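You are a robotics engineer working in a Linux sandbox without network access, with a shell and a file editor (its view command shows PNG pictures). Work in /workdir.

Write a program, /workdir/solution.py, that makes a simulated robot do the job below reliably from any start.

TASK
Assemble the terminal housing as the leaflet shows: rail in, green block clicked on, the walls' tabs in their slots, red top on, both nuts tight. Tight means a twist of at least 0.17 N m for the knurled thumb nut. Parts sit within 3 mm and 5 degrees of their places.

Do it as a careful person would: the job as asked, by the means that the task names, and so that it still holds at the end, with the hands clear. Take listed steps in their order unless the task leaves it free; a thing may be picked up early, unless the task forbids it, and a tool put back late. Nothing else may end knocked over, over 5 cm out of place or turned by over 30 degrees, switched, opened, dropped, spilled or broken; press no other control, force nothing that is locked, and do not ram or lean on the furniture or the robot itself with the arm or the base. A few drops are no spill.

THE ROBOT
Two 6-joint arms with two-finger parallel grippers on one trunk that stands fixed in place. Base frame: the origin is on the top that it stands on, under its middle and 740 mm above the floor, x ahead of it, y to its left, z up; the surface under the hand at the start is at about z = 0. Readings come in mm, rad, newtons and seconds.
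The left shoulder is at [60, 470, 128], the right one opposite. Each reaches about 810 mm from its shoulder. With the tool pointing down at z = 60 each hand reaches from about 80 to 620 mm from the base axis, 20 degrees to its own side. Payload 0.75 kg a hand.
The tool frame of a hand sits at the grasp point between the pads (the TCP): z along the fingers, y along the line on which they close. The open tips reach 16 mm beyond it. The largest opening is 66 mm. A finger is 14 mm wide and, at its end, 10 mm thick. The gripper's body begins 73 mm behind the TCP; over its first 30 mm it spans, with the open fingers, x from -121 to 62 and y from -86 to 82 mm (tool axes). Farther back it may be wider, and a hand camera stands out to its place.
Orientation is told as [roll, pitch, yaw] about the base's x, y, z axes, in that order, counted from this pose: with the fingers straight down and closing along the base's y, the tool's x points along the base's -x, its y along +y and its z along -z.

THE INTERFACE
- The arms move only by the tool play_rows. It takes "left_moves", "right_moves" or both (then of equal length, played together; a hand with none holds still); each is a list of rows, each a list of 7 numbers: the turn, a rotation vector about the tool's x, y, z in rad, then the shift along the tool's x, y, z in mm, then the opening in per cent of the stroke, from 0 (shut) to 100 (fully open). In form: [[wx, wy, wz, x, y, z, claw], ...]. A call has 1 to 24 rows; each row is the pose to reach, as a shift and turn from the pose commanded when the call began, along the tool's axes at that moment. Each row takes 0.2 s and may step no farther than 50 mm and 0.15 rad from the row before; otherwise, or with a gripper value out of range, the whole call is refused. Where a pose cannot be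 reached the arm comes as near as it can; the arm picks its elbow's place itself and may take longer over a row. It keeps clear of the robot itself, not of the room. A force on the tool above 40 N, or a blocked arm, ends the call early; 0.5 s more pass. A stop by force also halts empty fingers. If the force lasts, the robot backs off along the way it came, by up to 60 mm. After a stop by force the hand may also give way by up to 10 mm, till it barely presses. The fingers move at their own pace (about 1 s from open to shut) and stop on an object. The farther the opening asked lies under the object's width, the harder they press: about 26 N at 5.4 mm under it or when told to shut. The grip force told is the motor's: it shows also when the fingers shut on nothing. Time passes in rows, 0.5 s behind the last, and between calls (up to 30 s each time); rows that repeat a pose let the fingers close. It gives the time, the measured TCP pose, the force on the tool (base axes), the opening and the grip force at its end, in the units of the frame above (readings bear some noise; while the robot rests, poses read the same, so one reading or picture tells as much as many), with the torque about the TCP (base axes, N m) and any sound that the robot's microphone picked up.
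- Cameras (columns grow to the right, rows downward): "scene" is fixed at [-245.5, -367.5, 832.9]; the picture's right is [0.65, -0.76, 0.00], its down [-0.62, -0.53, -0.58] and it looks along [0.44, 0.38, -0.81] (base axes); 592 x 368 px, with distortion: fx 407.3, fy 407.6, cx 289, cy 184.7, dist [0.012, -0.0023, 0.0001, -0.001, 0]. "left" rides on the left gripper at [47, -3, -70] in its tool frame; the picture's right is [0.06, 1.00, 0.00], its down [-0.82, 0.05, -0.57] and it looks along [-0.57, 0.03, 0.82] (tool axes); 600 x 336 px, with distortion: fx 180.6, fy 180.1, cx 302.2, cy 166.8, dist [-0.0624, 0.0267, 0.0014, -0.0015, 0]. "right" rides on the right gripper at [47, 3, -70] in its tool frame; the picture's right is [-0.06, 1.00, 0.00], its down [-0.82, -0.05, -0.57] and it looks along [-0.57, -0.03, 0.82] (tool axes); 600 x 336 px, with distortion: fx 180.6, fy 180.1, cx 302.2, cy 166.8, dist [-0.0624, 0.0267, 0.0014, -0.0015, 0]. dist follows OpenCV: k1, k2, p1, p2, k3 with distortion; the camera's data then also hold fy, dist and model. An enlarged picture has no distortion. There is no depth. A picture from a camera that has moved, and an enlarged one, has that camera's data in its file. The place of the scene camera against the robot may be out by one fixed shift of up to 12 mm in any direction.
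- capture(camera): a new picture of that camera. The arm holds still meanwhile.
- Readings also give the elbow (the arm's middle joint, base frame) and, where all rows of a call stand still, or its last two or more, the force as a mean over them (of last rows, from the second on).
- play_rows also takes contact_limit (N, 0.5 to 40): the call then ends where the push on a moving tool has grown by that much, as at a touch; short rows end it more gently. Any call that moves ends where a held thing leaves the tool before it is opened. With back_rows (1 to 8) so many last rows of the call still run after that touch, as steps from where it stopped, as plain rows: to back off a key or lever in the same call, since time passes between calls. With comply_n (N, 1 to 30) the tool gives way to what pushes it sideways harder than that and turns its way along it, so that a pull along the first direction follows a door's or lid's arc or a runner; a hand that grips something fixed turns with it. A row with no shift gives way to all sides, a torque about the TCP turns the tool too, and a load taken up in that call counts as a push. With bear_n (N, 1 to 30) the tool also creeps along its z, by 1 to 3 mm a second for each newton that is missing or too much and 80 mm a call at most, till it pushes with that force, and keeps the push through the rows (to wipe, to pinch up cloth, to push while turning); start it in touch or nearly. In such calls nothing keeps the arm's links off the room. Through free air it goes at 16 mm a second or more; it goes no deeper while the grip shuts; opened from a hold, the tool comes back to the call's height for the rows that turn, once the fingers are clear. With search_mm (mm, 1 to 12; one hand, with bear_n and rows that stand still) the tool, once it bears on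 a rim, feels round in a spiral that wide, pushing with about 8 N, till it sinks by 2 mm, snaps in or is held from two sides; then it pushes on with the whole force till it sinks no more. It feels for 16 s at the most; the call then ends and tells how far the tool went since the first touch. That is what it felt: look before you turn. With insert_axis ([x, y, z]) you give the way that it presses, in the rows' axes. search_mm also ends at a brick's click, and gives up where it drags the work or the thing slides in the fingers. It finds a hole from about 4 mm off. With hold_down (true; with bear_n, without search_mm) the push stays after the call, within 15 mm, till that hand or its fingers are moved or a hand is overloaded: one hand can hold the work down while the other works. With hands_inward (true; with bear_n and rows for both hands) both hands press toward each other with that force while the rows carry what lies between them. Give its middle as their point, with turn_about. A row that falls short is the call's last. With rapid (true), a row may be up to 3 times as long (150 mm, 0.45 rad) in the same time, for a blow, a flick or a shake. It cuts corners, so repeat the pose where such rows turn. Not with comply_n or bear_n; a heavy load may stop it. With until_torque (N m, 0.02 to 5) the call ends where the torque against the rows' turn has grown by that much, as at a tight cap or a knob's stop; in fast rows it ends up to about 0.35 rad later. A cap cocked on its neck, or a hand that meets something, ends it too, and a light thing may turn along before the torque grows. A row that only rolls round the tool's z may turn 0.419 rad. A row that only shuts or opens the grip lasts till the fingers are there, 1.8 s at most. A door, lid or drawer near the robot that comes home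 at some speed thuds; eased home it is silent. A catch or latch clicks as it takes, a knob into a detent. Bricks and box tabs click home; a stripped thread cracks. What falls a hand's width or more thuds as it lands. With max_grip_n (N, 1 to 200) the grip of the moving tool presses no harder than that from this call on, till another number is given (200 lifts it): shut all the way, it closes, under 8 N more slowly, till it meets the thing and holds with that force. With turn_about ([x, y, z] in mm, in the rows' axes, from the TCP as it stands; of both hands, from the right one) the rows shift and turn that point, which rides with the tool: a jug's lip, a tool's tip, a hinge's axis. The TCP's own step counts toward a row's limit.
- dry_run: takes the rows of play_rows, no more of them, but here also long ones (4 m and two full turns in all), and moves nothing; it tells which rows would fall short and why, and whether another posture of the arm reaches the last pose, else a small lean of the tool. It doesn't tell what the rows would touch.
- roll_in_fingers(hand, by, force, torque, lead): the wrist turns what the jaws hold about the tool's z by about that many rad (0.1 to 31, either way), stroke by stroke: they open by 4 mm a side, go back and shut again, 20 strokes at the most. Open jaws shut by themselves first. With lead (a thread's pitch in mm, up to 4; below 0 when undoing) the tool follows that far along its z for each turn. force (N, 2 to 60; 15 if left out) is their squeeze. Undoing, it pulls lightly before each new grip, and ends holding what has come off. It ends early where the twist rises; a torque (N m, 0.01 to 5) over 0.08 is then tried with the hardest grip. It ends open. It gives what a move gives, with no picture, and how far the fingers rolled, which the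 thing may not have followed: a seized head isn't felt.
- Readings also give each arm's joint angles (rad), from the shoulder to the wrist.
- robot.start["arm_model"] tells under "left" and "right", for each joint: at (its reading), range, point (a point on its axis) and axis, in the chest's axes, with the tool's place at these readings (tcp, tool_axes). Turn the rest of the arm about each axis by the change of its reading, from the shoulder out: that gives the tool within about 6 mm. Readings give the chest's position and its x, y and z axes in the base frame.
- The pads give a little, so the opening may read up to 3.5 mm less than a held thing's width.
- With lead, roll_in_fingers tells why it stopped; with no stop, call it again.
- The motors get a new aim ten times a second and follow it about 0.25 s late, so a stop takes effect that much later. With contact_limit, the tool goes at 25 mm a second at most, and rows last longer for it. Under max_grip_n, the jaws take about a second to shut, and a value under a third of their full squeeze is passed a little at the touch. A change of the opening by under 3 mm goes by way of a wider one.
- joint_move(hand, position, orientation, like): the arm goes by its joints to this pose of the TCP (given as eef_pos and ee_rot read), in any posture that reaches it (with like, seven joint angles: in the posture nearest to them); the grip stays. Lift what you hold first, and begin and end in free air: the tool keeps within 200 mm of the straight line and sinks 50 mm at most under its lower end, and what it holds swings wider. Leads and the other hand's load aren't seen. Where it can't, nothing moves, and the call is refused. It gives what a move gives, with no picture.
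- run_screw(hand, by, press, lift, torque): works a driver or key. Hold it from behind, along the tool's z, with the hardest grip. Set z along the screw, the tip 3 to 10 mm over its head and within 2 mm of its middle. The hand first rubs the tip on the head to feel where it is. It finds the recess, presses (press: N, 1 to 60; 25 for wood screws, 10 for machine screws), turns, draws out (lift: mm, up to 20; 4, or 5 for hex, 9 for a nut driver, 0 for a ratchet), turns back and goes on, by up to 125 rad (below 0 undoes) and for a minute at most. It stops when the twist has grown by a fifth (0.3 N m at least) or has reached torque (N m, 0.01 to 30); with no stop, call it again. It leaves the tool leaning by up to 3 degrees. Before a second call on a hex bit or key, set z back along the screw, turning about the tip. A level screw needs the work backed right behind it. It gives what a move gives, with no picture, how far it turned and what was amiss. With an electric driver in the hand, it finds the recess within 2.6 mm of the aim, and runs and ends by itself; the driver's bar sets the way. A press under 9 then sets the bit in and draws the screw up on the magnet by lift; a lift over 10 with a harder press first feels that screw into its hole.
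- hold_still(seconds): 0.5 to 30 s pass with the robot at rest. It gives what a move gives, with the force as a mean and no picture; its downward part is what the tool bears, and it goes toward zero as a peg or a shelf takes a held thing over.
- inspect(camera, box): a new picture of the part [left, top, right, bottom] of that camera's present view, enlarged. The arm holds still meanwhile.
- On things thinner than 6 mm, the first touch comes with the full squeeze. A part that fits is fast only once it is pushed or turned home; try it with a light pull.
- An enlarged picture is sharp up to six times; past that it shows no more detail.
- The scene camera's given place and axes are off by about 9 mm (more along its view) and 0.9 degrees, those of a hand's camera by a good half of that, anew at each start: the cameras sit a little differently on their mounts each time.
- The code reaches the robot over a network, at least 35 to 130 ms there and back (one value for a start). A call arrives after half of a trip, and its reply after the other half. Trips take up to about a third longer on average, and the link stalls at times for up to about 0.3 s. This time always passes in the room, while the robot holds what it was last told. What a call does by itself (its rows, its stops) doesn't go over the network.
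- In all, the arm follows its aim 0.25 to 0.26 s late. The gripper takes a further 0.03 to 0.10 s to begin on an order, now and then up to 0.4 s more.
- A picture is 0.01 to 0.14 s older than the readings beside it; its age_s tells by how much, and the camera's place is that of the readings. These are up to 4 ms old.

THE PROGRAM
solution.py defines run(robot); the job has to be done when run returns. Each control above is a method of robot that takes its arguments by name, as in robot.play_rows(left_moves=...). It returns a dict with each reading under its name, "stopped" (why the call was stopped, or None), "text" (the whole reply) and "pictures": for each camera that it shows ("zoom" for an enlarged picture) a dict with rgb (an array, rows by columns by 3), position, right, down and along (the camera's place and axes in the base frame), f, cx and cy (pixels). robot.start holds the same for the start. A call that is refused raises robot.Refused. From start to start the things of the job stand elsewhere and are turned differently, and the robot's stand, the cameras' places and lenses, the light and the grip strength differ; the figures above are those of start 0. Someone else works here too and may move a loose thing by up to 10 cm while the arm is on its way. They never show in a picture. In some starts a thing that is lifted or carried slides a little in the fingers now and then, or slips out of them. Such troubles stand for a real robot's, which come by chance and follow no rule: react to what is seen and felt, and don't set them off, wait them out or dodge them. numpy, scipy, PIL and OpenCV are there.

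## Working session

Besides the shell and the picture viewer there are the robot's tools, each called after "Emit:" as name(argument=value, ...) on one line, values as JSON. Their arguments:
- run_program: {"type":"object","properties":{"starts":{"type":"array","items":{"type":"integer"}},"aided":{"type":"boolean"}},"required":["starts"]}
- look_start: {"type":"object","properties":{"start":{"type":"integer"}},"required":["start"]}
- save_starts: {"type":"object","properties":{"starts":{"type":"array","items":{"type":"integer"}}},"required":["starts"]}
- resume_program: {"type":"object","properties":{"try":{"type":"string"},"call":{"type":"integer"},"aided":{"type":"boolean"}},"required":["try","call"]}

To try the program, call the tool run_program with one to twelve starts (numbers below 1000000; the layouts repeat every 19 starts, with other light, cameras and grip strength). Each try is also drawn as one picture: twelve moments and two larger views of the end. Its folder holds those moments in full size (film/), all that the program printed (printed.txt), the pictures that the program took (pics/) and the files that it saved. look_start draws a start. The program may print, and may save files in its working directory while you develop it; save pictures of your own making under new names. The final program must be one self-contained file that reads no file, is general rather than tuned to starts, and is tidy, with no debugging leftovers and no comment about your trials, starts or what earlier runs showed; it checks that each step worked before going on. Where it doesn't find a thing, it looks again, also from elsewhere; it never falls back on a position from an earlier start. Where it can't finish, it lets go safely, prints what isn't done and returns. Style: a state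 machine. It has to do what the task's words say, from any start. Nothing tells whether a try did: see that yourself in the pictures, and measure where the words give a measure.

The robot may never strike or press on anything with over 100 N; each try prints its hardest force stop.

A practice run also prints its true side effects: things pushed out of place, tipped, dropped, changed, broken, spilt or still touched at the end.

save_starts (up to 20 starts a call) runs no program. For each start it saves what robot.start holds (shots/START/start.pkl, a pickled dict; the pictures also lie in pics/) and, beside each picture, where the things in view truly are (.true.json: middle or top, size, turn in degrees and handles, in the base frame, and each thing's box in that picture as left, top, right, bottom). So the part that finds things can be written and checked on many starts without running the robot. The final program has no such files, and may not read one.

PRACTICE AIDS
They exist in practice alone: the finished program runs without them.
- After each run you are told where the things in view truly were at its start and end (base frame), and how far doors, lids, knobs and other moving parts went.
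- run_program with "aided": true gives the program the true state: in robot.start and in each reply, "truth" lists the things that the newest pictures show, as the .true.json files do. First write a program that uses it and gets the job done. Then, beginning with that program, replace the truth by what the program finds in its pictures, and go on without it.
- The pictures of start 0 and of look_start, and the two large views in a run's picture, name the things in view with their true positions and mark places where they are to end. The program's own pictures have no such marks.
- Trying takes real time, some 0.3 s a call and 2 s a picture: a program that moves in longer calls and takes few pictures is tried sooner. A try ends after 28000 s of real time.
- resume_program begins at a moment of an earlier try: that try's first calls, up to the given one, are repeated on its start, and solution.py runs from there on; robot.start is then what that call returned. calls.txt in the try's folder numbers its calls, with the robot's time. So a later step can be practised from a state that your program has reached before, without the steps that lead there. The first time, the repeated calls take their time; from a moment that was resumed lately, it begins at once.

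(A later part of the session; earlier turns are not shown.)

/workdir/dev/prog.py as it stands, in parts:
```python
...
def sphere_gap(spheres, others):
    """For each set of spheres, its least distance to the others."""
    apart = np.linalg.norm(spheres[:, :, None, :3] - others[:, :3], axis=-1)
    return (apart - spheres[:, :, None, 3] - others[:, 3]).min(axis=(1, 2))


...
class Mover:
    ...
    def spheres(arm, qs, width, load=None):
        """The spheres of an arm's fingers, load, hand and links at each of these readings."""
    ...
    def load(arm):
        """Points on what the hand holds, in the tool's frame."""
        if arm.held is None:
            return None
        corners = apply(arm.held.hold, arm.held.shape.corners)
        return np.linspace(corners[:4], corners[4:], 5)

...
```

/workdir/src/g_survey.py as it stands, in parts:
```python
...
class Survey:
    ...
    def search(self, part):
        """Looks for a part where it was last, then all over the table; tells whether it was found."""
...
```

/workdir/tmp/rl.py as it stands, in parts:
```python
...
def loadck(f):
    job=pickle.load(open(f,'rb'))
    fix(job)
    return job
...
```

```bash
cd /workdir; cat > tmp/w2.py <<'E'
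from rl import *
import re,collections
np.set_printoptions(precision=2)
out=pickle.load(open('/workdir/runs/027_start2/dry.pkl','rb'))
sh=np.array([60,470,128.])
rows=[]
for q,T,room,t in out:
    k='ok' if t.startswith('every') else 'body' if 'body' in t else 'joint' if 'joint' in t else 'other'
    rows.append((k,q,T,room,t))
print(collections.Counter(r[0] for r in rows))
B=[r for r in rows if r[0]=='body' and r[3]>1.5]
print(len(B))
for k,q,T,room,t in sorted(B,key=lambda r:r[1][2])[:45]:
    print(q, 'r %.0f z %.0f room %.0f'%(np.linalg.norm((T[:3,3]-sh)[:2]),T[2,3],room), re.search(r'short by [\d.]+',t).group(0), re.search(r'row [\d, ]+',t).group(0))
for k,q,T,room,t in [r for r in rows if r[0] in('joint','other')][:12]: print(q,t[28:120])
import matplotlib
E
cd tmp; python3 w2.py 2>&1 | cut -c1-170
```

```text
Counter({'ok': 525, 'body': 81, 'joint': 72, 'other': 22})
38
[-2.3   0.38  0.98  0.    1.79  1.19] r 458 z 250 room 88 short by 82.0 row 6, 7, 8 
[-2.17  0.24  1.2  -0.18  1.87  2.31] r 395 z 250 room 47 short by 19.0 row 5, 6, 7, 8 
[-2.07  0.17  1.36 -0.19  2.07 -0.41] r 322 z 250 room 23 short by 27.0 row 7, 8 
[-2.34  0.29  1.47  0.12  1.6  -2.63] r 395 z 150 room 98 short by 67.0 row 6, 7, 8 
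[-2.18  0.3   1.56  0.    1.28  2.25] r 433 z 110 room 69 short by 35.0 row 5, 6, 7, 8 
[-2.4   0.24  1.66  0.    1.25 -0.88] r 412 z 110 room 133 short by 55.0 row 5, 6, 7, 8 
[-2.5   0.39  1.71  0.28  1.04  1.54] r 436 z 40 room 196 short by 76.0 row 5, 6, 7, 8 
[-2.22  0.13  1.75 -0.09  1.74 -0.18] r 293 z 150 room 98 short by 26.0 row 6, 7, 8 
[-2.19 -0.    1.86  0.    1.53  0.01] r 298 z 150 room 99 short by 9.0 row 6, 7, 8 
[-2.29 -0.06  2.04  0.    1.16  0.68] r 317 z 110 room 118 short by 72.0 row 6, 7, 8 
[-2.06  0.16  2.12  0.    0.86  1.19] r 334 z 20 room 67 short by 63.0 row 6, 7, 8 
[-2.19  0.19  2.18  0.09  1.26  0.13] r 233 z 20 room 123 short by 32.0 row 6 
[-2.21 -0.08  2.25 -0.24  0.82  0.97] r 317 z 70 room 125 short by 73.0 row 6, 7, 8 
[-2.36  0.05  2.27  0.    0.82  0.94] r 294 z 20 room 146 short by 38.0 row 5, 6, 7, 8 
[-2.5  -0.02  2.48  0.25  1.13 -2.8 ] r 166 z 20 room 44 short by 14.0 row 8 
[-0.73 -0.07  2.54  0.32  1.1  -2.72] r 160 z 20 room 45 short by 9.0 row 8 
[ 0.97 -0.19  2.58  0.    1.25  0.  ] r 114 z 40 room 25 short by 16.0 row 8 
[ 0.47 -0.31  2.6  -0.21  1.03  2.44] r 162 z 40 room 33 short by 14.0 row 8 
[-1.47 -0.12  2.6   0.38  1.06 -2.64] r 153 z 20 room 34 short by 8.0 row 8 
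[ 0.29 -0.24  2.62 -0.37  1.15 -0.56] r 142 z 40 room 20 short by 19.0 row 8 
[-1.03 -0.15  2.63 -0.44  1.03 -0.58] r 156 z 20 room 23 short by 10.0 row 8 
[-0.86 -0.36  2.64  0.17  1.06  0.54] r 143 z 40 room 29 short by 15.0 row 8 
[-0.52 -0.16  2.64 -0.25  1.11 -0.33] r 122 z 20 room 18 short by 37.0 row 8 
[-1.97 -0.4   2.65  0.    0.89 -1.78] r 172 z 40 room 14 short by 7.0 row 8 
[-0.77 -0.39  2.66  0.3   0.94  1.16] r 166 z 40 room 7 short by 12.0 row 8 
[-1.25 -0.58  2.66  0.09  1.28  0.33] r 104 z 70 room 2 short by 26.0 row 8 
[ 0.83 -0.28  2.67 -0.26  0.9  -0.82] r 159 z 20 room 16 short by 27.0 row 8 
[-0.03 -0.19  2.67 -0.13  1.14 -0.17] r 97 z 20 room 2 short by 36.0 row 8 
[ 0.73 -0.64  2.67  0.    1.1   0.84] r 137 z 70 room 11 short by 19.0 row 8 
[-0.97 -0.19  2.68 -0.5   0.99  2.47] r 157 z 20 room 10 short by 19.0 row 8 
[ 0.77 -0.36  2.7   0.    0.79 -1.59] r 165 z 20 room 3 short by 19.0 row 8 
[ 0.55 -0.22  2.7   0.34  1.08  0.44] r 118 z 20 room 6 short by 65.0 row 8 
[-0.56 -0.33  2.71  0.09  1.    0.26] r 121 z 20 room 10 short by 23.0 row 8 
[ 0.56 -0.35  2.72  0.05  1.01  0.15] r 115 z 20 room 2 short by 24.0 row 8 
[ 1.05 -0.36  2.73 -0.17  0.97 -0.52] r 124 z 20 room 10 short by 40.0 row 8 
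[-2.05 -0.55  2.74  0.    0.95 -0.51] r 137 z 40 room 7 short by 9.0 row 8 
[-1.09 -0.54  2.76  0.28  0.79  2.02] r 169 z 40 room 11 short by 15.0 row 8 
[-0.47 -0.46  2.77  0.    0.82  0.73] r 141 z 20 room 9 short by 32.0 row 8 
[ 1.42 -0.31  2.68 -0.69  0.81 -1.24] row 8 (row 8: joint 6 at its end (1 is at the shoulder); short by 14.0 mm and 1.257 rad; ano
[-0.77 -0.    2.22 -0.3   1.33  2.62] row 8 (row 8: joint 6 at its end (1 is at the shoulder); short by 5.0 mm and 0.733 rad; anot
[-1.74 -0.55  2.5  -0.24  1.27  1.95] row 7, 8 (row 7: joint 6 at its end (1 is at the shoulder); short by 17.0 mm and 1.71 rad; a
[-2.07 -0.62  2.13  0.49  1.64  1.59] row 7, 8 (row 7: joint 6 at its end (1 is at the shoulder); short by 9.0 mm and 1.641 rad; a
[-1.29 -0.29  1.8   0.    1.63  2.71] row 7, 8 (row 7: joint 6 at its end (1 is at the shoulder); short by 6.0 mm and 0.908 rad; a
[-0.66 -0.23  2.25  0.18  0.93  2.43] row 8 (row 8: joint 6 at its end (1 is at the shoulder); short by 3.0 mm and 0.681 rad; anot
[-1.53 -0.1   2.48 -0.17  1.23  2.89] row 6, 7, 8 (row 6: joint 6 at its end (1 is at the shoulder); short by 14.0 mm and 1.414 ra
[-1.99 -0.34  2.2   0.25  1.25  1.64] row 7, 8 (row 7: joint 6 at its end (1 is at the shoulder); short by 15.0 mm and 1.676 rad; 
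[-2.36 -0.33  2.26  0.5   1.01  1.88] row 6, 7, 8 (row 6: joint 6 at its end (1 is at the shoulder); short by 18.0 mm and 1.606 ra
[-0.71  0.25  2.   -0.25  1.33  2.71] row 8 (row 8: joint 6 at its end (1 is at the shoulder); short by 4.0 mm and 0.593 rad; anot
[-1.39 -0.33  1.84  0.    1.63  2.61] row 7, 8 (row 7: joint 6 at its end (1 is at the shoulder); short by 6.0 mm and 1.012 rad; a
[-2.31 -0.44  2.4   0.    1.18  1.56] row 7, 8 (row 7: joint 6 at its end (1 is at the shoulder); short by 20.0 mm and 1.868 rad; 
Traceback (most recent call last):
  File "/workdir/tmp/w2.py", line 16, in <module>
    import matplotlib
ModuleNotFoundError: No module named 'matplotlib'
```

```bash
cd /workdir; cat > tmp/w3.py <<'E'
from rl import *
import re,collections
np.set_printoptions(precision=2)
out=pickle.load(open('/workdir/runs/027_start2/dry.pkl','rb'))
job=loadck('/workdir/runs/026_start2/ck_255_FETCH.pkl'); arm=job.scene.arms[0]; arm.offsets=np.zeros(6)
sh=arm.shoulder
D=[(q,'body' in t) for q,T,room,t in out if q[0]>-2.0 and ('body' in t or t.startswith('every'))]
Q=np.array([d[0] for d in D]); bad=np.array([d[1] for d in D])
S=job.mover.spheres(arm,Q,66)[:,:-8]
res=[]
for r1 in range(60,130,10):
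  for z2 in (0,15,30,50):
    for r2 in range(70,150,10):
        g=sphere_gap(S,np.array([[*sh,r1],[*sh[:2],z2,r2]]))
        res.append(((bad&(g>1.5)).sum()*5+(~bad&(g<1.5)).sum(),(bad&(g>1.5)).sum(),(~bad&(g<1.5)).sum(),r1,z2,r2))
for r in sorted(res)[:6]: print(r)
print(bad.sum(),(~bad).sum())
for e in (2.45,2.5,2.55,2.6): print(e,(bad&(Q[:,2]<e)).sum(),(~bad&(Q[:,2]>e)).sum())
print('waist'); 
for q,T,room,t in out:
    if q[0]<-1.9 and (t.startswith('every')) and np.linalg.norm((T[:3,3]-sh)[:2])>280: print(q[:3],T[:3,3].round(),round(room),end=' | ')
E
cd tmp; python3 w3.py 2>&1 | cut -c1-1500
```

```text
(np.int64(37), np.int64(3), np.int64(22), 60, 0, 130)
(np.int64(40), np.int64(4), np.int64(20), 60, 15, 120)
(np.int64(43), np.int64(3), np.int64(28), 60, 30, 120)
(np.int64(44), np.int64(3), np.int64(29), 70, 0, 130)
(np.int64(47), np.int64(3), np.int64(32), 60, 15, 130)
(np.int64(48), np.int64(3), np.int64(33), 70, 30, 120)
60 495
2.45 3 100
2.5 3 83
2.55 6 57
2.6 9 35
waist
[-1.95 -0.19  2.43] [-114.  211.   70.] 103 | [-1.94 -0.08  2.07] [-52. 183. 110.] 57 | [-2.02 -0.23  1.82] [-142.  265.  250.] 117 | [-2.21 -0.01  1.87] [-169.  235.  150.] 70 | [-2.17  0.03  2.02] [-34. 204. 110.] 68 | [-2.44 -0.24  2.17] [-126.  205.  150.] 102 | [-1.93  0.09  1.95] [ 23. 171. 110.] 32 | [-2.02  0.16  2.15] [-34. 179.  20.] 47 | [-2.15 -0.02  1.53] [-134.  177.  250.] 62 | [-2.14 -0.15  2.03] [-89. 171. 150.] 31 | [-1.97 -0.02  2.02] [-47. 126. 110.] 2 | [-1.96  0.01  1.49] [-76. 136. 250.] 30 | 
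```

```bash
cd /workdir; awk '$1>=690 && $1<=742' runs/026_start2/notes.txt | grep -v "settle " | cut -c1-330 | head -50; cat > tmp/w4.py <<'E'
from rl import *
np.set_printoptions(precision=1)
for f in sorted(glob.glob('/workdir/runs/026_start2/ck_*_RECOVER.pkl'))[::3]:
    job=loadck(f); print(f[-20:], (job.scene.arms[0].trim*1000).ravel())
for r in ('026_start1','026_start3','026_start4'):
    f=sorted(glob.glob(f'/workdir/runs/{r}/ck_*_VERIFY.pkl'))[-1]
    job=loadck(f); 
    for a in job.scene.arms: print(r, (a.trim*1000).ravel())
E
cd tmp; python3 w4.py
```

```text
692    settled 35.57 5
693 grip 0.10 17.10 [-27.8 -22.3 -2.9]
693 !! FETCH the fingers did not close on the wall
693 == RECOVER
697 == CHOOSE
697 == SEARCH
699 locate wall [0.00] [[wall on back 1.00 [432.7 406.2 0.0] 121.35 0.26] [wall on back 0.75 [439.5 410.3 0.0] -58.66 0.26]]
706 locate wall [0.00] [[wall on back 0.98 [432.1 405.7 0.0] 121.44 0.26] [wall on back 0.67 [438.8 409.9 0.0] -58.66 0.26]]
706 == CHOOSE
706 == FETCH wall left 0.05 stage
708 check wall left 0.98 [-0.1 0.0 0.7 -0.1 0.0 0.1]
710 check wall left 0.97 [-0.0 0.0 0.3 -0.1 -0.0 -0.1]
713 check wall left 0.00 [0.0 -0.0 -0.0 0.0 0.0 0.0]
713 !! FETCH the wall is not where it was
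713 == RECOVER
717 == CHOOSE
717 == SEARCH
719 locate wall [0.00] [[wall on back 1.00 [436.3 390.2 0.0] 130.11 0.26] [wall on back 0.76 [442.4 395.3 0.0] -49.89 0.26]]
726 locate wall [0.00] [[wall on back 0.98 [436.3 390.0 0.1] 130.20 0.26] [wall on back 0.69 [442.4 395.3 0.0] -49.88 0.26]]
726 == CHOOSE
726 == FETCH wall left 0.07 stage
728 check wall left 0.99 [0.0 -0.1 0.4 -0.1 0.0 0.0]
730 check wall left 0.94 [-0.1 0.2 0.2 -0.1 -0.0 -0.1]
732 !! FETCH stopped in row 8 (left hand): the force on the tool passed its limit at 44 N (the readings are from after the stop); the commanded pose is now the measured one
732 == RECOVER
733 !! RECOVER stopped in row 3 (left hand): the force on the tool passed its limit at 62 N (the readings are from after the stop); the commanded pose is now the measured one
733 == RECOVER
734 !! RECOVER stopped in row 3 (left hand): the force on the tool passed its limit at 47 N (the readings are from after the stop); the commanded pose is now the measured one
734 == RECOVER
735 !! RECOVER stopped in row 3 (left hand): the force on the tool passed its limit at 47 N (the readings are from after the stop); the commanded pose is now the measured one
735 == RECOVER
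739 == CHOOSE
739 == FETCH wall left 0.07 stage
742 check wall left 0.00 [0.0 -0.0 0.0 -0.0 0.0 0.0]
742 !! FETCH the wall is not where it was
742 == RECOVER
2/ck_079_RECOVER.pkl [ 0.   2.6  6.9 -0.6  2.5 -0.   1.1 -1.5  2.6 -0.9 -1.9  0.1]
/ck_1047_RECOVER.pkl [ 1.6 -3.5  7.7 -2.5  1.   0.   3.  -2.5  5.7  3.7 -6.4  2.3]
2/ck_269_RECOVER.pkl [-0.3  9.9  7.8 -1.5 -8.2  2.   6.4 13.7  8.3 -1.3 -3.9  4.6]
2/ck_356_RECOVER.pkl [  10.    15.9   53.3   -4.8 -119.7   13.6   10.4   76.3  115.8  -13.4  -57.4   24.8]
2/ck_485_RECOVER.pkl [  -8.1   25.    99.6  -17.9 -195.4  -68.    60.9  105.4  181.6   12.3 -106.6   -8.5]
2/ck_664_RECOVER.pkl [  20.3   10.3  158.3   29.1 -189.3  -72.6  122.1   96.7  205.6  139.3 -143.7  -22.5]
2/ck_732_RECOVER.pkl [  24.1   -2.   169.4   60.5 -188.3  -92.9  129.2   88.3  205.4  204.4 -162.5  -44.7]
2/ck_735_RECOVER.pkl [  24.1   -2.   169.4   60.5 -188.3  -92.9  129.2   88.3  205.4  204.4 -162.5  -44.7]
2/ck_912_RECOVER.pkl [ -0.8  -8.    2.5 -18.8   6.2  -6.1   4.6   5.   -5.5  23.   -0.4   4.2]
026_start1 [ 1.4 -3.6 15.3  0.3 -1.7 -1.   0.9 -3.  12.1 -3.2 -6.7  3.3]
026_start1 [-0.3  0.3  3.9 -0.5  4.2  0.3 -1.3  4.1 -2.6 -0.2 -0.1 -2.4]
026_start3 [ 0.2  2.1  2.5 -2.1 -1.1  1.6  3.2 -0.7  5.3 -2.7 -2.7  1.1]
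026_start3 [-1.1 -0.9  3.7  0.6  3.1 -2.8 -2.1  2.7  2.9  1.6 -6.2 -0.5]
026_start4 [-2.1 -4.5  9.3  0.9  1.  -1.2  0.4 -2.1  5.2 -0.4 -6.6  1.5]
026_start4 [-1.2  2.2  3.1 -1.8  5.1  1.   0.5 -1.5  5.9 -0.7 -0.2  2.1]
```

```bash
cd /workdir; cat tmp/ed.py; cat runs/026_start[134]/notes.txt runs/025*/notes.txt | grep settled | awk '{print $3}' | sort -n | tail -8 | tr '\n' ' '; cat src/e_scene.py
```

```text
def sub(path, old, new, count=1):
    path='/workdir/src/'+path
    s=open(path).read()
    assert s.count(old)>=1, (path, old)
    open(path,'w').write(s.replace(old,new,count))
def between(path, a, b, new):
    path='/workdir/src/'+path
    s=open(path).read()
    i=s.index(a); j=s.index(b,i) if b else len(s)
    open(path,'w').write(s[:i]+new+s[j:])
1.14 1.19 1.31 1.37 1.39 1.73 1.83 1.99 # --------------------------------------------------------------------------- what is where

OFFSET_DOUBT = np.array([1.2, 0.5, 0.5, 2.5, 2.5, 2.5]) * DEG
MOUNT_DOUBT = np.array([3.0, 3.0, 7.0, 0.4 * DEG, 0.4 * DEG, 0.4 * DEG])
READING_DOUBT = spread(0.35, 0.0015)
FINEST = 3.0          # pixels a mm; finer pictures show more detail than the shapes have
ALONG_PADS = np.array([1, 0, 1, 0, 1, 0])     # the parts of a twist by which a held thing can slide
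LEVEL = [0, 1, 5]     # the parts of a twist that keep a thing level on the table


class Spot:
    """Where a thing stands on the table for as long as nothing moves it."""

    def __init__(self, place, shift, turn):
        self.place = self.guess = flat(*place[:2, 3], yaw_of(place))
        self.guess_doubt = np.array([shift, shift, turn])
        self.covariance = np.diag(self.guess_doubt ** 2)

    def doubt(self):
        doubt = spread((0.3, 0.3, 0.2), 0.002)
        doubt[np.ix_(LEVEL, LEVEL)] += 2 * self.covariance
        return doubt


class Shot(Picture):
    """A hand camera's picture, with the state of the arm that took it."""

    def __init__(self, data, arm):
        super().__init__(data, None, None)
        self.arm, self.q, self.width = arm, arm.q, arm.width
        self.raw, self.gains = self.rgb, None

    def prepare(self, covariance):
        """Brings colours, pose and doubt up to the arm's present calibration."""
        if self.gains is not self.arm.gains:
            self.gains, self.rgb, self._blurred = self.arm.gains, self.raw * np.float32(self.arm.gains), {}
        J = self.arm.camera_slopes(self.q)
        self.camera, self.doubt = self.arm.tool(self.q) @ self.arm.mount, 2 * (J @ covariance @ J.T + READING_DOUBT)

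    def fingers(self):
        return moved_planes(inv(self.arm.mount), finger_solids(self.width))

    def past_fingers(self):
        """1 in the pixels that look past the hand's own fingers, else 0."""
        pixels = np.dstack(np.meshgrid(*(np.arange(2, n, 5) for n in self.size)))
        rays = np.c_[(pixels.reshape(-1, 2) - self.centre) / self.f, np.ones(pixels.size // 2)]
        covered = hidden(300 * rays, np.zeros(3), self.fingers()).reshape(pixels.shape[:2]).astype(np.uint8)
        return 1 - cv2.resize(cv2.dilate(covered, np.ones((3, 3))), tuple(self.size), interpolation=cv2.INTER_NEAREST)


class Sighting:
    """A camera's pose against a spot, as a picture tells it."""

    def __init__(self, shot, spot, camera, information, gradient):
        self.arm, self.q, self.spot, self.camera = shot.arm, shot.q, spot, camera
        soften = np.linalg.inv(2 * np.eye(6) + information @ READING_DOUBT)
        values, vectors = np.linalg.eigh(soften @ information)
        root = np.sqrt(np.maximum(values, 1e-6))
        self.scale, self.target = root[:, None] * vectors.T, vectors.T @ soften @ gradient / root


class Part:
    """A part stands at a spot, is held by an arm, has a seat on the base, lies astray in any other
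    pose, or is lost. While it is `missing`, its place is only a hint."""

    def __init__(self, kind):
        self.kind = self.lie = kind
        self.spot = self.arm = self.hold = self.seat = self.astray = None
        self.missing, self.done = True, False

    def put(self, spot=None, arm=None, hold=None, seat=None, astray=None):
        if self.arm:
            self.arm.held = None
        self.spot, self.arm, self.hold, self.seat, self.astray = spot, arm, hold, seat, astray
        if arm:
            arm.held = self

    def set_hold(self, hold):
        """Pictures tell little of a nut's tilt, so a small one is taken for none."""
        if self.lie == "nut" and np.linalg.norm(hold[:2, 2]) < 5 * DEG:
            turn = rot(Z * yaw_of(hold[:3, :3] @ TOOL_DOWN)) @ TOOL_DOWN
            hold = pose(apply(hold, 15 * Z) - 15 * turn[:, 2], turn)
        self.hold = hold

    def loosen(self, shift, turn):
        """Allows for the part having moved by about this much since it was seen."""
        if self.spot:
            self.spot = Spot(self.spot.place, shift, 0.001 if self.lie in ROUND else turn)

    @property
    def shape(self):
        return SHAPES[self.lie]

    @property
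    def size(self):
        """How far the part reaches from its middle, however it lies."""
        return np.linalg.norm(np.ptp(self.shape.corners, axis=0)) / 2

    @property
    def lies(self):
        return [lie for lie in SHAPES if lie.startswith(self.kind)]

    @property
    def fallen(self):
        return self.lie != self.kind

    @property
    def loose(self):
        return self.spot is not None or self.astray is not None

    @property
    def lost(self):
        return not self.loose and self.arm is None and self.seat is None


def finger_solids(width):
    """The fingers and the gripper's rail, a little enlarged, in the tool's frame."""
    solids = [box_planes(np.array([-30, -88, -125]), np.array([30, 88, -80]))]
    for side in (-1, 1):
        planes = np.array([[0, -side, 0, width / 2 - 1.5], [0, side, 0.36, -width / 2 - 17.5], [1, 0, 0.37, -14.5],
                           [-1, 0, 0.37, -14.5], [0, 0, 1, -TIP - 1.5], [0, 0, -1, -75]], float)
        solids.append(planes / np.linalg.norm(planes[:, :3], axis=1)[:, None])
    return np.array(solids)


class Look:
    """Pictures of one moment, with all known parts in a fit to them. The base counts as one
    body with what is fitted to it, but for the part `apart`."""

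    def __init__(self, scene, *shots, apart=None, slack=1.0):
        self.bodies, by_arm = {}, {shot.arm: shot for shot in shots}
        screens = [(shot, shot.fingers()) for shot in shots]
        screens += [(None, moved_planes(arm.tool(), finger_solids(arm.width))) for arm in scene.arms if arm not in by_arm]
        for shot in shots:
            shot.prepare(scene.covariance[shot.arm])
        for part in scene.parts:
            if part.spot:
                shape = scene.assembly(apart) if part is scene.base else part.shape
                self.bodies[part] = Body(shape, part.spot.place, part.spot.doubt())
            elif part.arm:
                carry = adjoint(inv(part.hold))
                doubt = carry @ spread((2.5 * slack, 1.5, 2.5 * slack), (0.02, 0.03 * slack, 0.02)) @ carry.T
                self.bodies[part] = Body(part.shape, scene.place(part), doubt, by_arm.get(part.arm))
            elif part.loose:
                self.bodies[part] = Body(part.shape, part.astray, spread(3.0 * slack, 0.04 * slack))
            elif part is apart:
                doubt = spread((0.6, 0.6, 3.0), 0.01) if part.kind == "nut" else spread(2.0 * slack, 0.025 * slack)
                self.bodies[part] = Body(part.shape, scene.place(part), doubt, self.bodies[scene.base])
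        self.fit = Fit(shots, self.bodies.values(), screens)

    def find(self, part, shot, least=0.65):
        """Fits a part to a picture and gives the share of its edges that show; takes a poor fit back."""
        before = self.fit.state()
        self.fit.add(shot, self.bodies[part])
        share, count = self.fit.support(shot, self.bodies[part])
        if share < least or count < 15:
            self.fit.restore(before)
            return 0.0
        return share

    def in_view(self, part, shot):
        """How many of the part's edge points the picture should show."""
        return len(self.fit.edges(shot, self.bodies[part]).pixel)

    def place(self, part):
        return self.bodies[part].place

    def between(self, first, second):
        return inv(self.place(first)) @ self.place(second)

    def from_tool(self, part, shot):
        """The part's pose in the frame of the tool whose camera took the picture."""
        return shot.arm.mount @ inv(shot.camera) @ self.place(part)

    def sighting(self, part, shot):
        body = self.bodies[part]
        return Sighting(shot, part.spot, inv(body.place) @ shot.camera, *self.fit.evidence(shot, body))


class Scene:
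    """The parts' places and the arms' calibration, both drawn from all sightings so far."""

    def __init__(self, arms):
        self.arms, self.sightings = arms, []
        self.parts = [Part(kind) for kind in ("base", "leaflet", "rail", "block", "wall", "wall", "top", "nut", "nut")]
        self.base, self.leaflet = self.parts[:2]
        self.covariance = {arm: np.diag(np.r_[OFFSET_DOUBT, MOUNT_DOUBT] ** 2) for arm in arms}

    def other(self, arm):
        return self.arms[1 - self.arms.index(arm)]

    def place(self, part):
        if part.arm:
            return part.arm.tool() @ part.hold
        if part.seat is not None:
            return self.base.spot.place @ part.seat
        return part.spot.place if part.spot else part.astray

    def assembly(self, but=None):
        shape = self.base.shape
        for part in self.parts:
            if part.seat is not None and part is not but:
                shape = shape.joined(part.shape.moved(part.seat))
        return shape.touched(but.shape.moved(inv(self.base.spot.place) @ self.place(but))) if but else shape

    def pin(self):
        """From now on all places count from the base as it stands, since only those against it matter."""
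        spot = self.base.spot
        spot.guess, spot.guess_doubt = spot.place, np.array([0.2, 0.2, 0.001])
        self.learn()

    def learn(self, sighting=None):
        """Adds a sighting and solves anew for joint offsets, camera mounts and spots."""
        if sighting:
            self.sightings.append(sighting)
        spots = list({id(s.spot): s.spot for s in self.sightings}.values())
        slot = {id(arm): slice(12 * i, 12 * i + 12) for i, arm in enumerate(self.arms)}
        slot.update({id(spot): slice(24 + 3 * i, 27 + 3 * i) for i, spot in enumerate(spots)})
        weights = np.concatenate([OFFSET_DOUBT, MOUNT_DOUBT] * 2 + [spot.guess_doubt for spot in spots]) ** -2.0
        for turn in range(3):
            away = [np.r_[arm.offsets, to_twist(inv(arm.given_mount) @ arm.mount)] for arm in self.arms]
            away += [to_twist(inv(spot.guess) @ spot.place)[LEVEL] for spot in spots]
            H, g = np.diag(weights), -weights * np.concatenate(away)
            for s in self.sightings:
                camera = inv(s.spot.place) @ s.arm.tool(s.q) @ s.arm.mount
                J = np.zeros((6, len(g)))
                J[:, slot[id(s.arm)]] = s.scale @ s.arm.camera_slopes(s.q)
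                J[:, slot[id(s.spot)]] = -s.scale @ adjoint(inv(camera))[:, LEVEL]
                miss = s.target - s.scale @ to_twist(inv(s.camera) @ camera)
                trust = 1.0 if turn == 0 and s is sighting else 1 / (1 + miss @ miss / 25)
                H, g = H + trust * J.T @ J, g + trust * J.T @ miss
            covariance = np.linalg.inv(H)
            step = covariance @ g
            for arm in self.arms:
                own = slot[id(arm)]
                arm.offsets, arm.mount = arm.offsets + step[own][:6], arm.mount @ from_twist(step[own][6:])
                self.covariance[arm] = covariance[own, own]
            for spot in spots:
                own = slot[id(spot)]
                spot.place, spot.covariance = spot.place @ flat(*step[own]), covariance[own, own]

    def shoot(self, arm, points=None, margin=15.0):
        """A picture from that hand, enlarged round these points; without them, its clear upper half."""
        camera, lens = arm.tool() @ arm.mount, arm.lens
        box = np.array([0.25, 0.0, 0.75, 0.5]) * np.tile(lens["size"], 2)
        if points is not None:
            seen = apply(inv(camera), points)
            rays = np.clip(seen[:, :2] / np.maximum(seen[:, 2:], 20), -1.5, 1.5)
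            r2 = (rays ** 2).sum(1)[:, None]
            pixels = rays * (1 + lens["dist"][0] * r2 + lens["dist"][1] * r2 ** 2) * lens["f"] + (lens["cx"], lens["cy"])
            low, high = np.clip([pixels.min(0), pixels.max(0)], 0, lens["size"])
            scale = lens["f"] / max(seen[:, 2].mean(), 60)
            share = max(((high - low + 2 * margin * scale) / lens["size"]).max(), scale / FINEST)
            half = np.clip(share, 1 / 6, 0.8) * lens["size"] / 2
            middle = np.clip((low + high) / 2, half, lens["size"] - half)
            box = np.r_[middle - half, middle + half]
        return Shot(arm.link.picture(arm.name, box), arm)

    def corners(self, part):
        return apply(self.place(part), part.shape.corners)

    def check(self, arm, part, margin=15.0):
        """Whether a part that is loose or in the other hand is seen in its place; learns from it if so."""
        shot = self.shoot(arm, self.corners(part), margin)
        look = Look(self, shot)
        share = look.find(part, shot, 0.85 if part.arm else 0.65)
        note("check", part.kind, arm.name, share, to_twist(inv(self.place(part)) @ arm.tool() @ look.from_tool(part, shot)) * [1, 1, 1, 57, 57, 57])
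        keep(look, share < 0.8)
        if share and part.spot:
            self.learn(look.sighting(part, shot))
        elif share and part.arm:
            part.hold = inv(part.arm.tool()) @ arm.tool() @ look.from_tool(part, shot)
        elif share:
            part.astray = arm.tool() @ look.from_tool(part, shot)
        return share > 0

    def check_hold(self, arm):
        """Sets the hold anew from the hand's own picture. A wall that it sees edge-on tells nothing."""
        part = arm.held
        if part.lie in EDGE_ON:
            return
        shot = self.shoot(arm, self.corners(part), 25.0)
        best_merit, best = 0.0, part.hold
        for slack in (1, 3, 6):
            look = Look(self, shot, slack=slack)
            merit = look.find(part, shot) - 0.02 * slack
            if merit > best_merit:
                best_merit, best = merit, look.from_tool(part, shot)
            if best_merit > 0.83:
                break
        note("hold", part.kind, best_merit, to_twist(best @ inv(part.hold)) * [1, 1, 1, 57, 57, 57])
        keep(look, best_merit < 0.83)
        part.set_hold(from_twist(to_twist(best @ inv(part.hold)) * ALONG_PADS) @ part.hold)

    def relate(self, part, arms):
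        """The pose on the base of a held or seated part, from these hands' pictures; None if it doesn't
        show. The base is marked as missing where it doesn't show."""
        base, points = self.base, np.r_[self.corners(part), self.corners(self.base)[::2]]
        shots, spot = [self.shoot(arm, points, 10.0) for arm in arms], self.base.spot
        best_merit, best = -1.0, None
        for slack in (1, 3, 6):
            look = Look(self, *shots, apart=part, slack=slack)
            shares = np.array([[look.find(base, shot, 0.52), look.find(part, shot, 0.6)] for shot in shots])
            for row, shot in zip(shares, shots):
                if shares[:, 1].any() and not row[0]:
                    row[0] = look.find(base, shot, 0.52)
            note("relate", part.kind, slack, shares[:, 0] * 100, shares[:, 1] * 100, to_twist(inv(inv(spot.place) @ self.place(part)) @ look.between(base, part)) * [1, 1, 1, 57, 57, 57], "base", to_twist(inv(spot.place) @ look.place(base))[LEVEL] * [1, 1, 57])
            merit = shares.sum() + 2 * shares.max(axis=0).sum() - 0.05 * slack
            if merit > best_merit:
                best_merit, best = merit, (look, look.fit.state(), shares, base.spot)
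            if shares[:, 0].max() > 0.65 and (shares[:, 1].min() if slack == 1 else shares[0, 1]) > 0.8:
                break
            base.loosen(5.0, 0.05)
        look, state, shares, base.spot = best
        look.fit.restore(state)
        keep(look, True)
        base.missing = not shares[:, 0].any()
        for shot, share in zip(shots, shares[:, 0]):
            if share:
                self.learn(look.sighting(base, shot))
        return look.between(base, part) if shares.any(axis=0).all() else None
```

```bash
cd /workdir; cat src/b_vision.py
```

```text
# --------------------------------------------------------------------------- edge models

# What is higher on the inner side of an edge, as weights of red, green and blue, in a
# picture whose colours are balanced so that the table has TABLE_COLOUR's hue.
TABLE_COLOUR = np.array([1.0, 0.79, 0.64])
LIGHT, DARK, YELLOW, RED, GREEN, GREY, NOT_GREY, ANY = range(8)
CHANNELS = np.array([[0.33, 0.33, 0.33], [-0.33, -0.33, -0.33], [0.45, 0.45, -1.0], [0.8, -1.0, 0.0],
                     [-1.1, 1.4, 0.0], [-1.45, 0.0, 2.27], [1.45, 0.0, -2.27], [0.5, 0.4, -0.1]], np.float32)


class Shape:
    """A part as points on its edges, and as convex solids that hide what lies behind them."""

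    def __init__(self, step=3.0, slack=0.0):
        """step: between edge points; slack: how far the real edges may lie from these."""
        self.step, self.slack, self.rows, self.solids = step, slack, [], []

    def edge(self, a, b, first, second, radius, channel, weight):
        """A radius below 0 makes it a border on a face with the normal `first`, whose inner side is `second`."""
        a, b = np.array(a, float), np.array(b, float)
        length = np.linalg.norm(b - a)
        count = max(1, round(length / self.step))
        for share in (np.arange(count) + 0.5) / count:
            self.rows.append([*(a + share * (b - a)), *unit(b - a), *first, *second, radius, channel,
                              weight, min(length / count, self.step), self.slack])

    def patch(self, corners, normal, channel, weight=1.0, closed=True):
        """The border of a flat patch whose corners run anticlockwise about its normal."""
        corners = np.array(corners, float)
        ends = np.roll(corners, -1, axis=0) if closed else corners[1:]
        for a, b in zip(corners, ends):
            self.edge(a, b, normal, np.cross(normal, unit(b - a)), -1, channel, weight)

    def rectangle(self, centre, along, across, channel, weight=1.0):
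        along, across = np.array(along, float) / 2, np.array(across, float) / 2
        self.patch([centre + s * along + t * across for s, t in ((-1, -1), (1, -1), (1, 1), (-1, 1))],
                   unit(np.cross(along, across)), channel, weight)

    def disc(self, centre, radius, channel, weight=1.0, count=16, up=1):
        angles = up * np.arange(count) * 2 * math.pi / count
        ring = np.c_[np.cos(angles), np.sin(angles), 0 * angles] * radius / math.cos(math.pi / count)
        self.patch(centre + ring, up * Z, channel, weight)

    def ridge(self, a, b, first, second, channel, weight=1.0, radius=0.0):
        """An edge between two faces, rounded by radius; it counts where it is the outline."""
        shift = radius * (np.array(first) + second)
        self.edge(a - shift, b - shift, first, second, radius, channel, weight)

    def block(self, low, high, channel, weight=1.0, radius=0.0, foot=True):
        """A box's outline edges, less its corners; the upper and upright ones are rounded."""
        bounds = np.array([low, high], float)
        for axis in range(3):
            u, v = (axis + 1) % 3, (axis + 2) % 3
            for i, j in ((0, 0), (0, 1), (1, 0), (1, 1)):
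                a, b = bounds.copy()
                a[axis] += radius + 0.5
                b[axis] -= radius + 0.5
                a[u] = b[u] = bounds[i, u]
                a[v] = b[v] = bounds[j, v]
                lower = axis != 2 and a[2] == low[2]
                if foot or not lower:
                    self.ridge(a, b, np.eye(3)[u] * (2 * i - 1), np.eye(3)[v] * (2 * j - 1), channel, weight,
                               0.0 if lower else radius)
        self.solid(low, high - 0.5 * Z)

    def post(self, x, y, low, high, radius, channel, weight=1.0):
        for first, second in ((X, Y), (Y, -X), (-X, -Y), (-Y, X)):
            self.edge((x, y, low), (x, y, high), first, second, radius, channel, weight)

    def solid(self, low, high):
        self.solids.append(box_planes(np.array(low, float), np.array(high, float)))

    def done(self):
        rows = self.rows = np.array(self.rows)
        self.point, self.tangent, self.first, self.second = (rows[:, i:i + 3] for i in (0, 3, 6, 9))
        self.radius, self.channel, self.weight = rows[:, 12], rows[:, 13].astype(int), rows[:, 14]
        self.length, self.play, self.solids = rows[:, 15], rows[:, 16], np.array(self.solids).reshape(-1, 6, 4)
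        self.corners = np.array(list(itertools.product(*zip(self.point.min(0) * (1, 1, 0), self.point.max(0)))))
        return self

    def moved(self, place):
        shape = Shape()
        shape.rows, shape.solids = self.rows.copy(), moved_planes(place, self.solids)
        shape.rows[:, :12] = (self.rows[:, :12].reshape(-1, 3) @ place[:3, :3].T).reshape(-1, 12)
        shape.rows[:, :3] += place[:3, 3]
        return shape.done()

    def touched(self, other):
        """This shape less the edges that another one spoils by touching them."""
        shape = Shape()
        shape.rows, shape.solids = self.rows[distance_to(self.point, other.solids) > 1.0], self.solids
        return shape.done()

    def joined(self, other):
        """This shape with another one on it, which has some play."""
        shape, rows = self.touched(other), other.rows.copy()
        rows[:, 14] *= 0.4
        rows[:, 16] += 0.8
        shape.rows, shape.solids = np.r_[shape.rows, rows], np.r_[shape.solids, other.solids]
        return shape.done()

    def facing(self, eye):
        """From an eye in the part's frame: edge points, inward directions, points just off
        the surface, and which of them face the eye."""
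        ray = unit(eye - self.point)
        first, second = (self.first * ray).sum(1), (self.second * ray).sum(1)
        outward = unit(np.cross(self.tangent, ray))
        outward *= np.sign((outward * (self.first + self.second)).sum(1))[:, None]
        painted = self.radius < 0
        radius = np.maximum(self.radius, 0)[:, None]
        point = self.point + radius * outward
        inward = np.where(painted[:, None], self.second, -outward)
        probe = point + np.where(painted[:, None], 0.4 * self.first, (0.45 * radius + 0.4) * outward)
        return point, inward, probe, np.where(painted, first > 0.15, first * second < 0)


class Picture:
    """An undistorted picture, with the estimate of its camera's pose."""

    def __init__(self, data, camera, doubt):
        self.rgb = data["rgb"].astype(np.float32)
        self.f, self.centre = data["f"], np.array([data["cx"], data["cy"]])
        self.size = np.array(self.rgb.shape[1::-1])
        self.camera, self.doubt = camera, doubt
        self._blurred = {}

    def blurred(self, sigma):
        if sigma not in self._blurred:
            self._blurred[sigma] = cv2.GaussianBlur(self.rgb, (0, 0), sigma)
        return self._blurred[sigma]

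    def pixels(self, points):
        """Of points in the camera's frame."""
        return points[..., :2] / np.maximum(points[..., 2:], 1.0) * self.f + self.centre

    def inside(self, pixels, margin=0):
        return ((pixels >= margin) & (pixels <= self.size - 1 - margin)).all(axis=-1)


class Edges:
    """The edge points of one part that a picture should show: those that face it, that none of the
    other solids hides, and that don't lie in the shadow on the table or just under another thing."""

    def __init__(self, picture, shape, place, others, margin=3):
        local = inv(picture.camera) @ place
        point, inward, probe, keep = shape.facing(inv(local)[:3, 3])
        seen = apply(local, point)
        pixel = picture.pixels(seen)
        along = picture.pixels(seen + 0.01 * shape.tangent @ local[:3, :3].T) - pixel
        scale = np.linalg.norm(along, axis=1) / 0.01
        keep &= (seen[:, 2] > 10) & picture.inside(pixel, margin) & (scale * seen[:, 2] > 0.2 * picture.f)
        keep &= apply(place, point)[:, 2] > 0.5
        probe = apply(place, probe[keep])
        keep[keep] = (~hidden(probe, picture.camera[:3, 3], np.r_[others, moved_planes(place, shape.solids)])
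                      & (distance_to(probe + 9 * Z, others) > 0))
        self.index = np.flatnonzero(keep)
        self.point, self.pixel, self.along = point[keep], pixel[keep], unit(along[keep])
        self.normal = self.along[:, ::-1] * [-1, 1]
        inner = picture.pixels(seen[keep] + 0.01 * inward[keep] @ local[:3, :3].T) - self.pixel
        self.normal *= np.sign((inner * self.normal).sum(1))[:, None]
        self.channel, self.span = shape.channel[keep], (scale * shape.length)[keep]
        self.weight = shape.weight[keep] * np.clip(self.span / 5, 0.2, 1.0)
        self.tolerance = np.maximum(1.2, shape.play[keep] * picture.f / seen[keep, 2])

    def strength(self, slope, level):
        """How well colour slopes (last axis) along the normals suit these edges."""
        signed = (slope * CHANNELS[self.channel][:, None]).sum(-1)
        either = np.hypot(slope @ CHANNELS[LIGHT], 0.5 * slope @ CHANNELS[GREY])
        return np.where((self.channel == ANY)[:, None], either, signed) / (level + 25)

    def match(self, picture, reach):
        """For each point, the offset of the best edge along its normal, and its clarity (0 to 1)."""
        step = 0.5 if reach <= 4 else 1.0
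        offsets = np.arange(-reach - 2 * step, reach + 2.1 * step, step)
        side = np.minimum(self.span, 9)[:, None, None, None] * np.array([-0.3, 0, 0.3])[None, None, :, None]
        grid = (self.pixel[:, None, None] + offsets[None, :, None, None] * self.normal[:, None, None]
                + side * self.along[:, None, None]).astype(np.float32).reshape(len(self.pixel), -1, 2)
        colours = cv2.remap(picture.blurred(0.7 if reach <= 4 else 1.2), grid, None, cv2.INTER_CUBIC,
                            borderMode=cv2.BORDER_REPLICATE).reshape(len(grid), -1, 3, 3).mean(axis=2)
        strength = self.strength((colours[:, 2:] - colours[:, :-2]) / (2 * step), colours.mean(axis=(1, 2))[:, None])
        left, mid, right = strength[:, :-2], strength[:, 1:-1], strength[:, 2:]
        offsets = offsets[2:-2]
        merit = np.where((mid >= left) & (mid > right), np.sqrt(np.maximum(mid, 0)), 0)
        best = (merit * np.exp(-0.5 * (offsets / reach) ** 2)).argmax(axis=1)
        left, mid, right, merit = (a[np.arange(len(best)), best] for a in (left, mid, right, merit))
        fine = np.clip(0.5 * (left - right) / np.minimum(left - 2 * mid + right, -1e-9), -0.5, 0.5)
        return offsets[best] + fine * step, np.clip((merit ** 2 - 0.008) / 0.03, 0, 1)


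class Body:
    """A part in a fit. Its doubt counts from the world, or from the camera of `rides_with`."""

    def __init__(self, shape, place, doubt, rides_with=None):
        self.shape, self.place, self.doubt, self.rides_with = shape, place, doubt, rides_with


class Fit:
    """Finds the poses of cameras and parts together, from the parts' edges in the pictures."""

    PIXEL_NOISE = 0.9

    def __init__(self, pictures, bodies, screens=()):
        """screens: solids that hide things, each as (the picture or body they move with, planes)."""
        self.pictures, self.bodies, self.screens = list(pictures), list(bodies), list(screens)
        self.slot = {id(node): slice(6 * i, 6 * i + 6) for i, node in enumerate(self.pictures + self.bodies)}
        self.size = 6 * len(self.slot)
        self.priors = [(None, p, p.camera, np.linalg.inv(p.doubt)) for p in self.pictures]
        self.priors += [(b.rides_with, b, inv(self._pose(b.rides_with)) @ b.place, np.linalg.inv(b.doubt))
                        for b in self.bodies]
        self.pairs = []
        self.covariance = np.linalg.inv(self._prior_terms()[0])
        self.random = np.random.default_rng(0)

    @staticmethod
    def _pose(node):
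        return np.eye(4) if node is None else node.camera if isinstance(node, Picture) else node.place

    def _move(self, step):
        for picture in self.pictures:
            picture.camera = picture.camera @ from_twist(step[self.slot[id(picture)]])
        for body in self.bodies:
            body.place = body.place @ from_twist(step[self.slot[id(body)]])

    def state(self):
        return [p.camera for p in self.pictures], [b.place for b in self.bodies], list(self.pairs), self.covariance

    def restore(self, state):
        cameras, places, self.pairs, self.covariance = state
        for picture, camera in zip(self.pictures, cameras):
            picture.camera = camera
        for body, place in zip(self.bodies, places):
            body.place = place

    def _between(self, a, b):
        """The pose of b seen from a, and its derivative by the state."""
        relative = inv(self._pose(a)) @ self._pose(b)
        J = np.zeros((6, self.size))
        J[:, self.slot[id(b)]] = np.eye(6)
        if a is not None:
            J[:, self.slot[id(a)]] = -adjoint(inv(relative))
        return relative, J

    def _prior_terms(self):
        H, g = np.zeros((self.size, self.size)), np.zeros(self.size)
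        for a, b, expected, information in self.priors:
            relative, J = self._between(a, b)
            H += J.T @ information @ J
            g -= J.T @ information @ to_twist(inv(expected) @ relative)
        return H, g

    def edges(self, picture, body):
        solids = [moved_planes(b.place, b.shape.solids) for b in self.bodies if b is not body]
        solids += [moved_planes(self._pose(node), planes) for node, planes in self.screens]
        return Edges(picture, body.shape, body.place, np.concatenate(solids))

    def _pixel_slopes(self, picture, body, points):
        local, J = self._between(picture, body)
        seen = apply(local, points)
        lens = np.zeros((len(points), 2, 3))
        lens[:, 0, 0] = lens[:, 1, 1] = 1
        lens[:, :, 2] = -seen[:, :2] / seen[:, 2:]
        shift = lens @ local[:3, :3] * (picture.f / seen[:, 2])[:, None, None]
        return np.concatenate([shift, np.cross(points[:, None], shift)], axis=2) @ J

    def search(self, picture, body):
        """Tries poses all over the present doubt and moves to the one whose edges suit best."""
        edges = self.edges(picture, body)
        if len(edges.pixel) < 8:
            return
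        pick = np.linspace(0, len(edges.pixel) - 1, min(len(edges.pixel), 160)).astype(int)
        either = edges.channel[pick] == ANY
        root = np.linalg.cholesky(self.covariance + 1e-12 * np.eye(self.size))
        slopes = self._pixel_slopes(picture, body, edges.point[pick]).reshape(-1, self.size) @ root
        _, gains, modes = np.linalg.svd(slopes, full_matrices=False)
        gains, modes = gains[:6] / math.sqrt(len(pick)) + 1e-6, modes[:6]
        shifts = (slopes @ modes.T).astype(np.float32)
        used, layer = np.unique(edges.channel[pick], return_inverse=True)
        normal, weight = edges.normal[pick].astype(np.float32), edges.weight[pick].astype(np.float32)
        pool = np.zeros((1, 6))
        for sigma, radius, count, kept in ((2.5, None, 7000, 40), (2.5, 7, 3000, 20), (1.5, 3, 2000, 8),
                                           (1.2, 1.3, 1000, 1)):
            smooth = picture.blurred(sigma)
            planes = [smooth @ CHANNELS[c] for c in used]
            level = (smooth.mean(axis=2) + 25) * 8 / sigma
            gx, gy = (np.pad([cv2.Sobel(p, -1, i, 1 - i) / level for p in planes], ((0, 0), (1, 1), (1, 1)))
                      for i in (1, 0))
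            width = 1.3 * np.ones(6) if radius is None else np.minimum(0.7, radius / gains)
            trials = pool[np.arange(count) % len(pool)] + self.random.normal(size=(count, 6)) * width
            trials = np.r_[pool, trials]
            at = edges.pixel[pick] + (trials.astype(np.float32) @ shifts.T).reshape(len(trials), -1, 2)
            u, v = (np.clip(at[..., i] + 1.5, 0, picture.size[i] + 1).astype(np.int32) for i in (0, 1))
            response = gx[layer, v, u] * normal[:, 0] + gy[layer, v, u] * normal[:, 1]
            response[:, either] = np.abs(response[:, either])
            merit = (response / (np.abs(response) + 0.06)) @ weight / weight.sum() - 0.004 * (trials ** 2).sum(1)
            pool = trials[np.argsort(-merit)[:kept]]
        self._move(root @ modes.T @ pool[0])

    def _edge_terms(self, picture, body, reach):
        edges = self.edges(picture, body)
        if len(edges.pixel) == 0:
            return np.zeros((0, self.size)), np.zeros(0), np.zeros(0)
        offset, clarity = edges.match(picture, reach)
        J = np.einsum("ni,nij->nj", edges.normal, self._pixel_slopes(picture, body, edges.point))
        return J, offset, clarity * edges.weight

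    def refine(self, reaches=(6, 3, 2, 2)):
        """Gauss-Newton on the distances to the nearest suitable edges."""
        for reach in reaches if self.pairs else ():
            J, offset, weight = (np.concatenate(t) for t in zip(*(self._edge_terms(*p, reach) for p in self.pairs)))
            H0, g0 = self._prior_terms()
            step = np.zeros(self.size)
            for softness in (0.6 * reach, 0.35 * reach, 0.3 * reach):
                w = weight / (1 + ((offset - J @ step) / softness) ** 2) ** 2 / self.PIXEL_NOISE ** 2
                H = H0 + J.T @ (J * w[:, None])
                step = np.linalg.solve(H, g0 + J.T @ (w * offset))
            self._move(step)
            self.covariance = np.linalg.inv(H)

    def add(self, picture, body):
        self.search(picture, body)
        self.pairs.append((picture, body))
        self.refine()

    def evidence(self, picture, body):
        """What the edges alone tell of the camera's twist against the body: information and gradient."""
        J, offset, weight = self._edge_terms(picture, body, 2)
        J, w = J[:, self.slot[id(picture)]], weight / (1 + (offset / 0.6) ** 2) ** 2 / self.PIXEL_NOISE ** 2
        return J.T @ (J * w[:, None]), J.T @ (w * offset)

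    def support(self, picture, body):
        """The share of the expected edges that the picture bears out, and how many there are."""
        edges = self.edges(picture, body)
        if len(edges.pixel) < 6:
            return 0.0, 0
        offset, clarity = edges.match(picture, 3)
        good = (np.abs(offset) < edges.tolerance) * np.minimum(1, 2 * clarity)
        return float(np.average(good, weights=edges.weight * np.where(edges.channel == ANY, 0.5, 1))), len(good)

    def doubt(self, a, b):
        """The covariance of b's pose seen from a."""
        J = self._between(a, b)[1]
        return J @ self.covariance @ J.T
```

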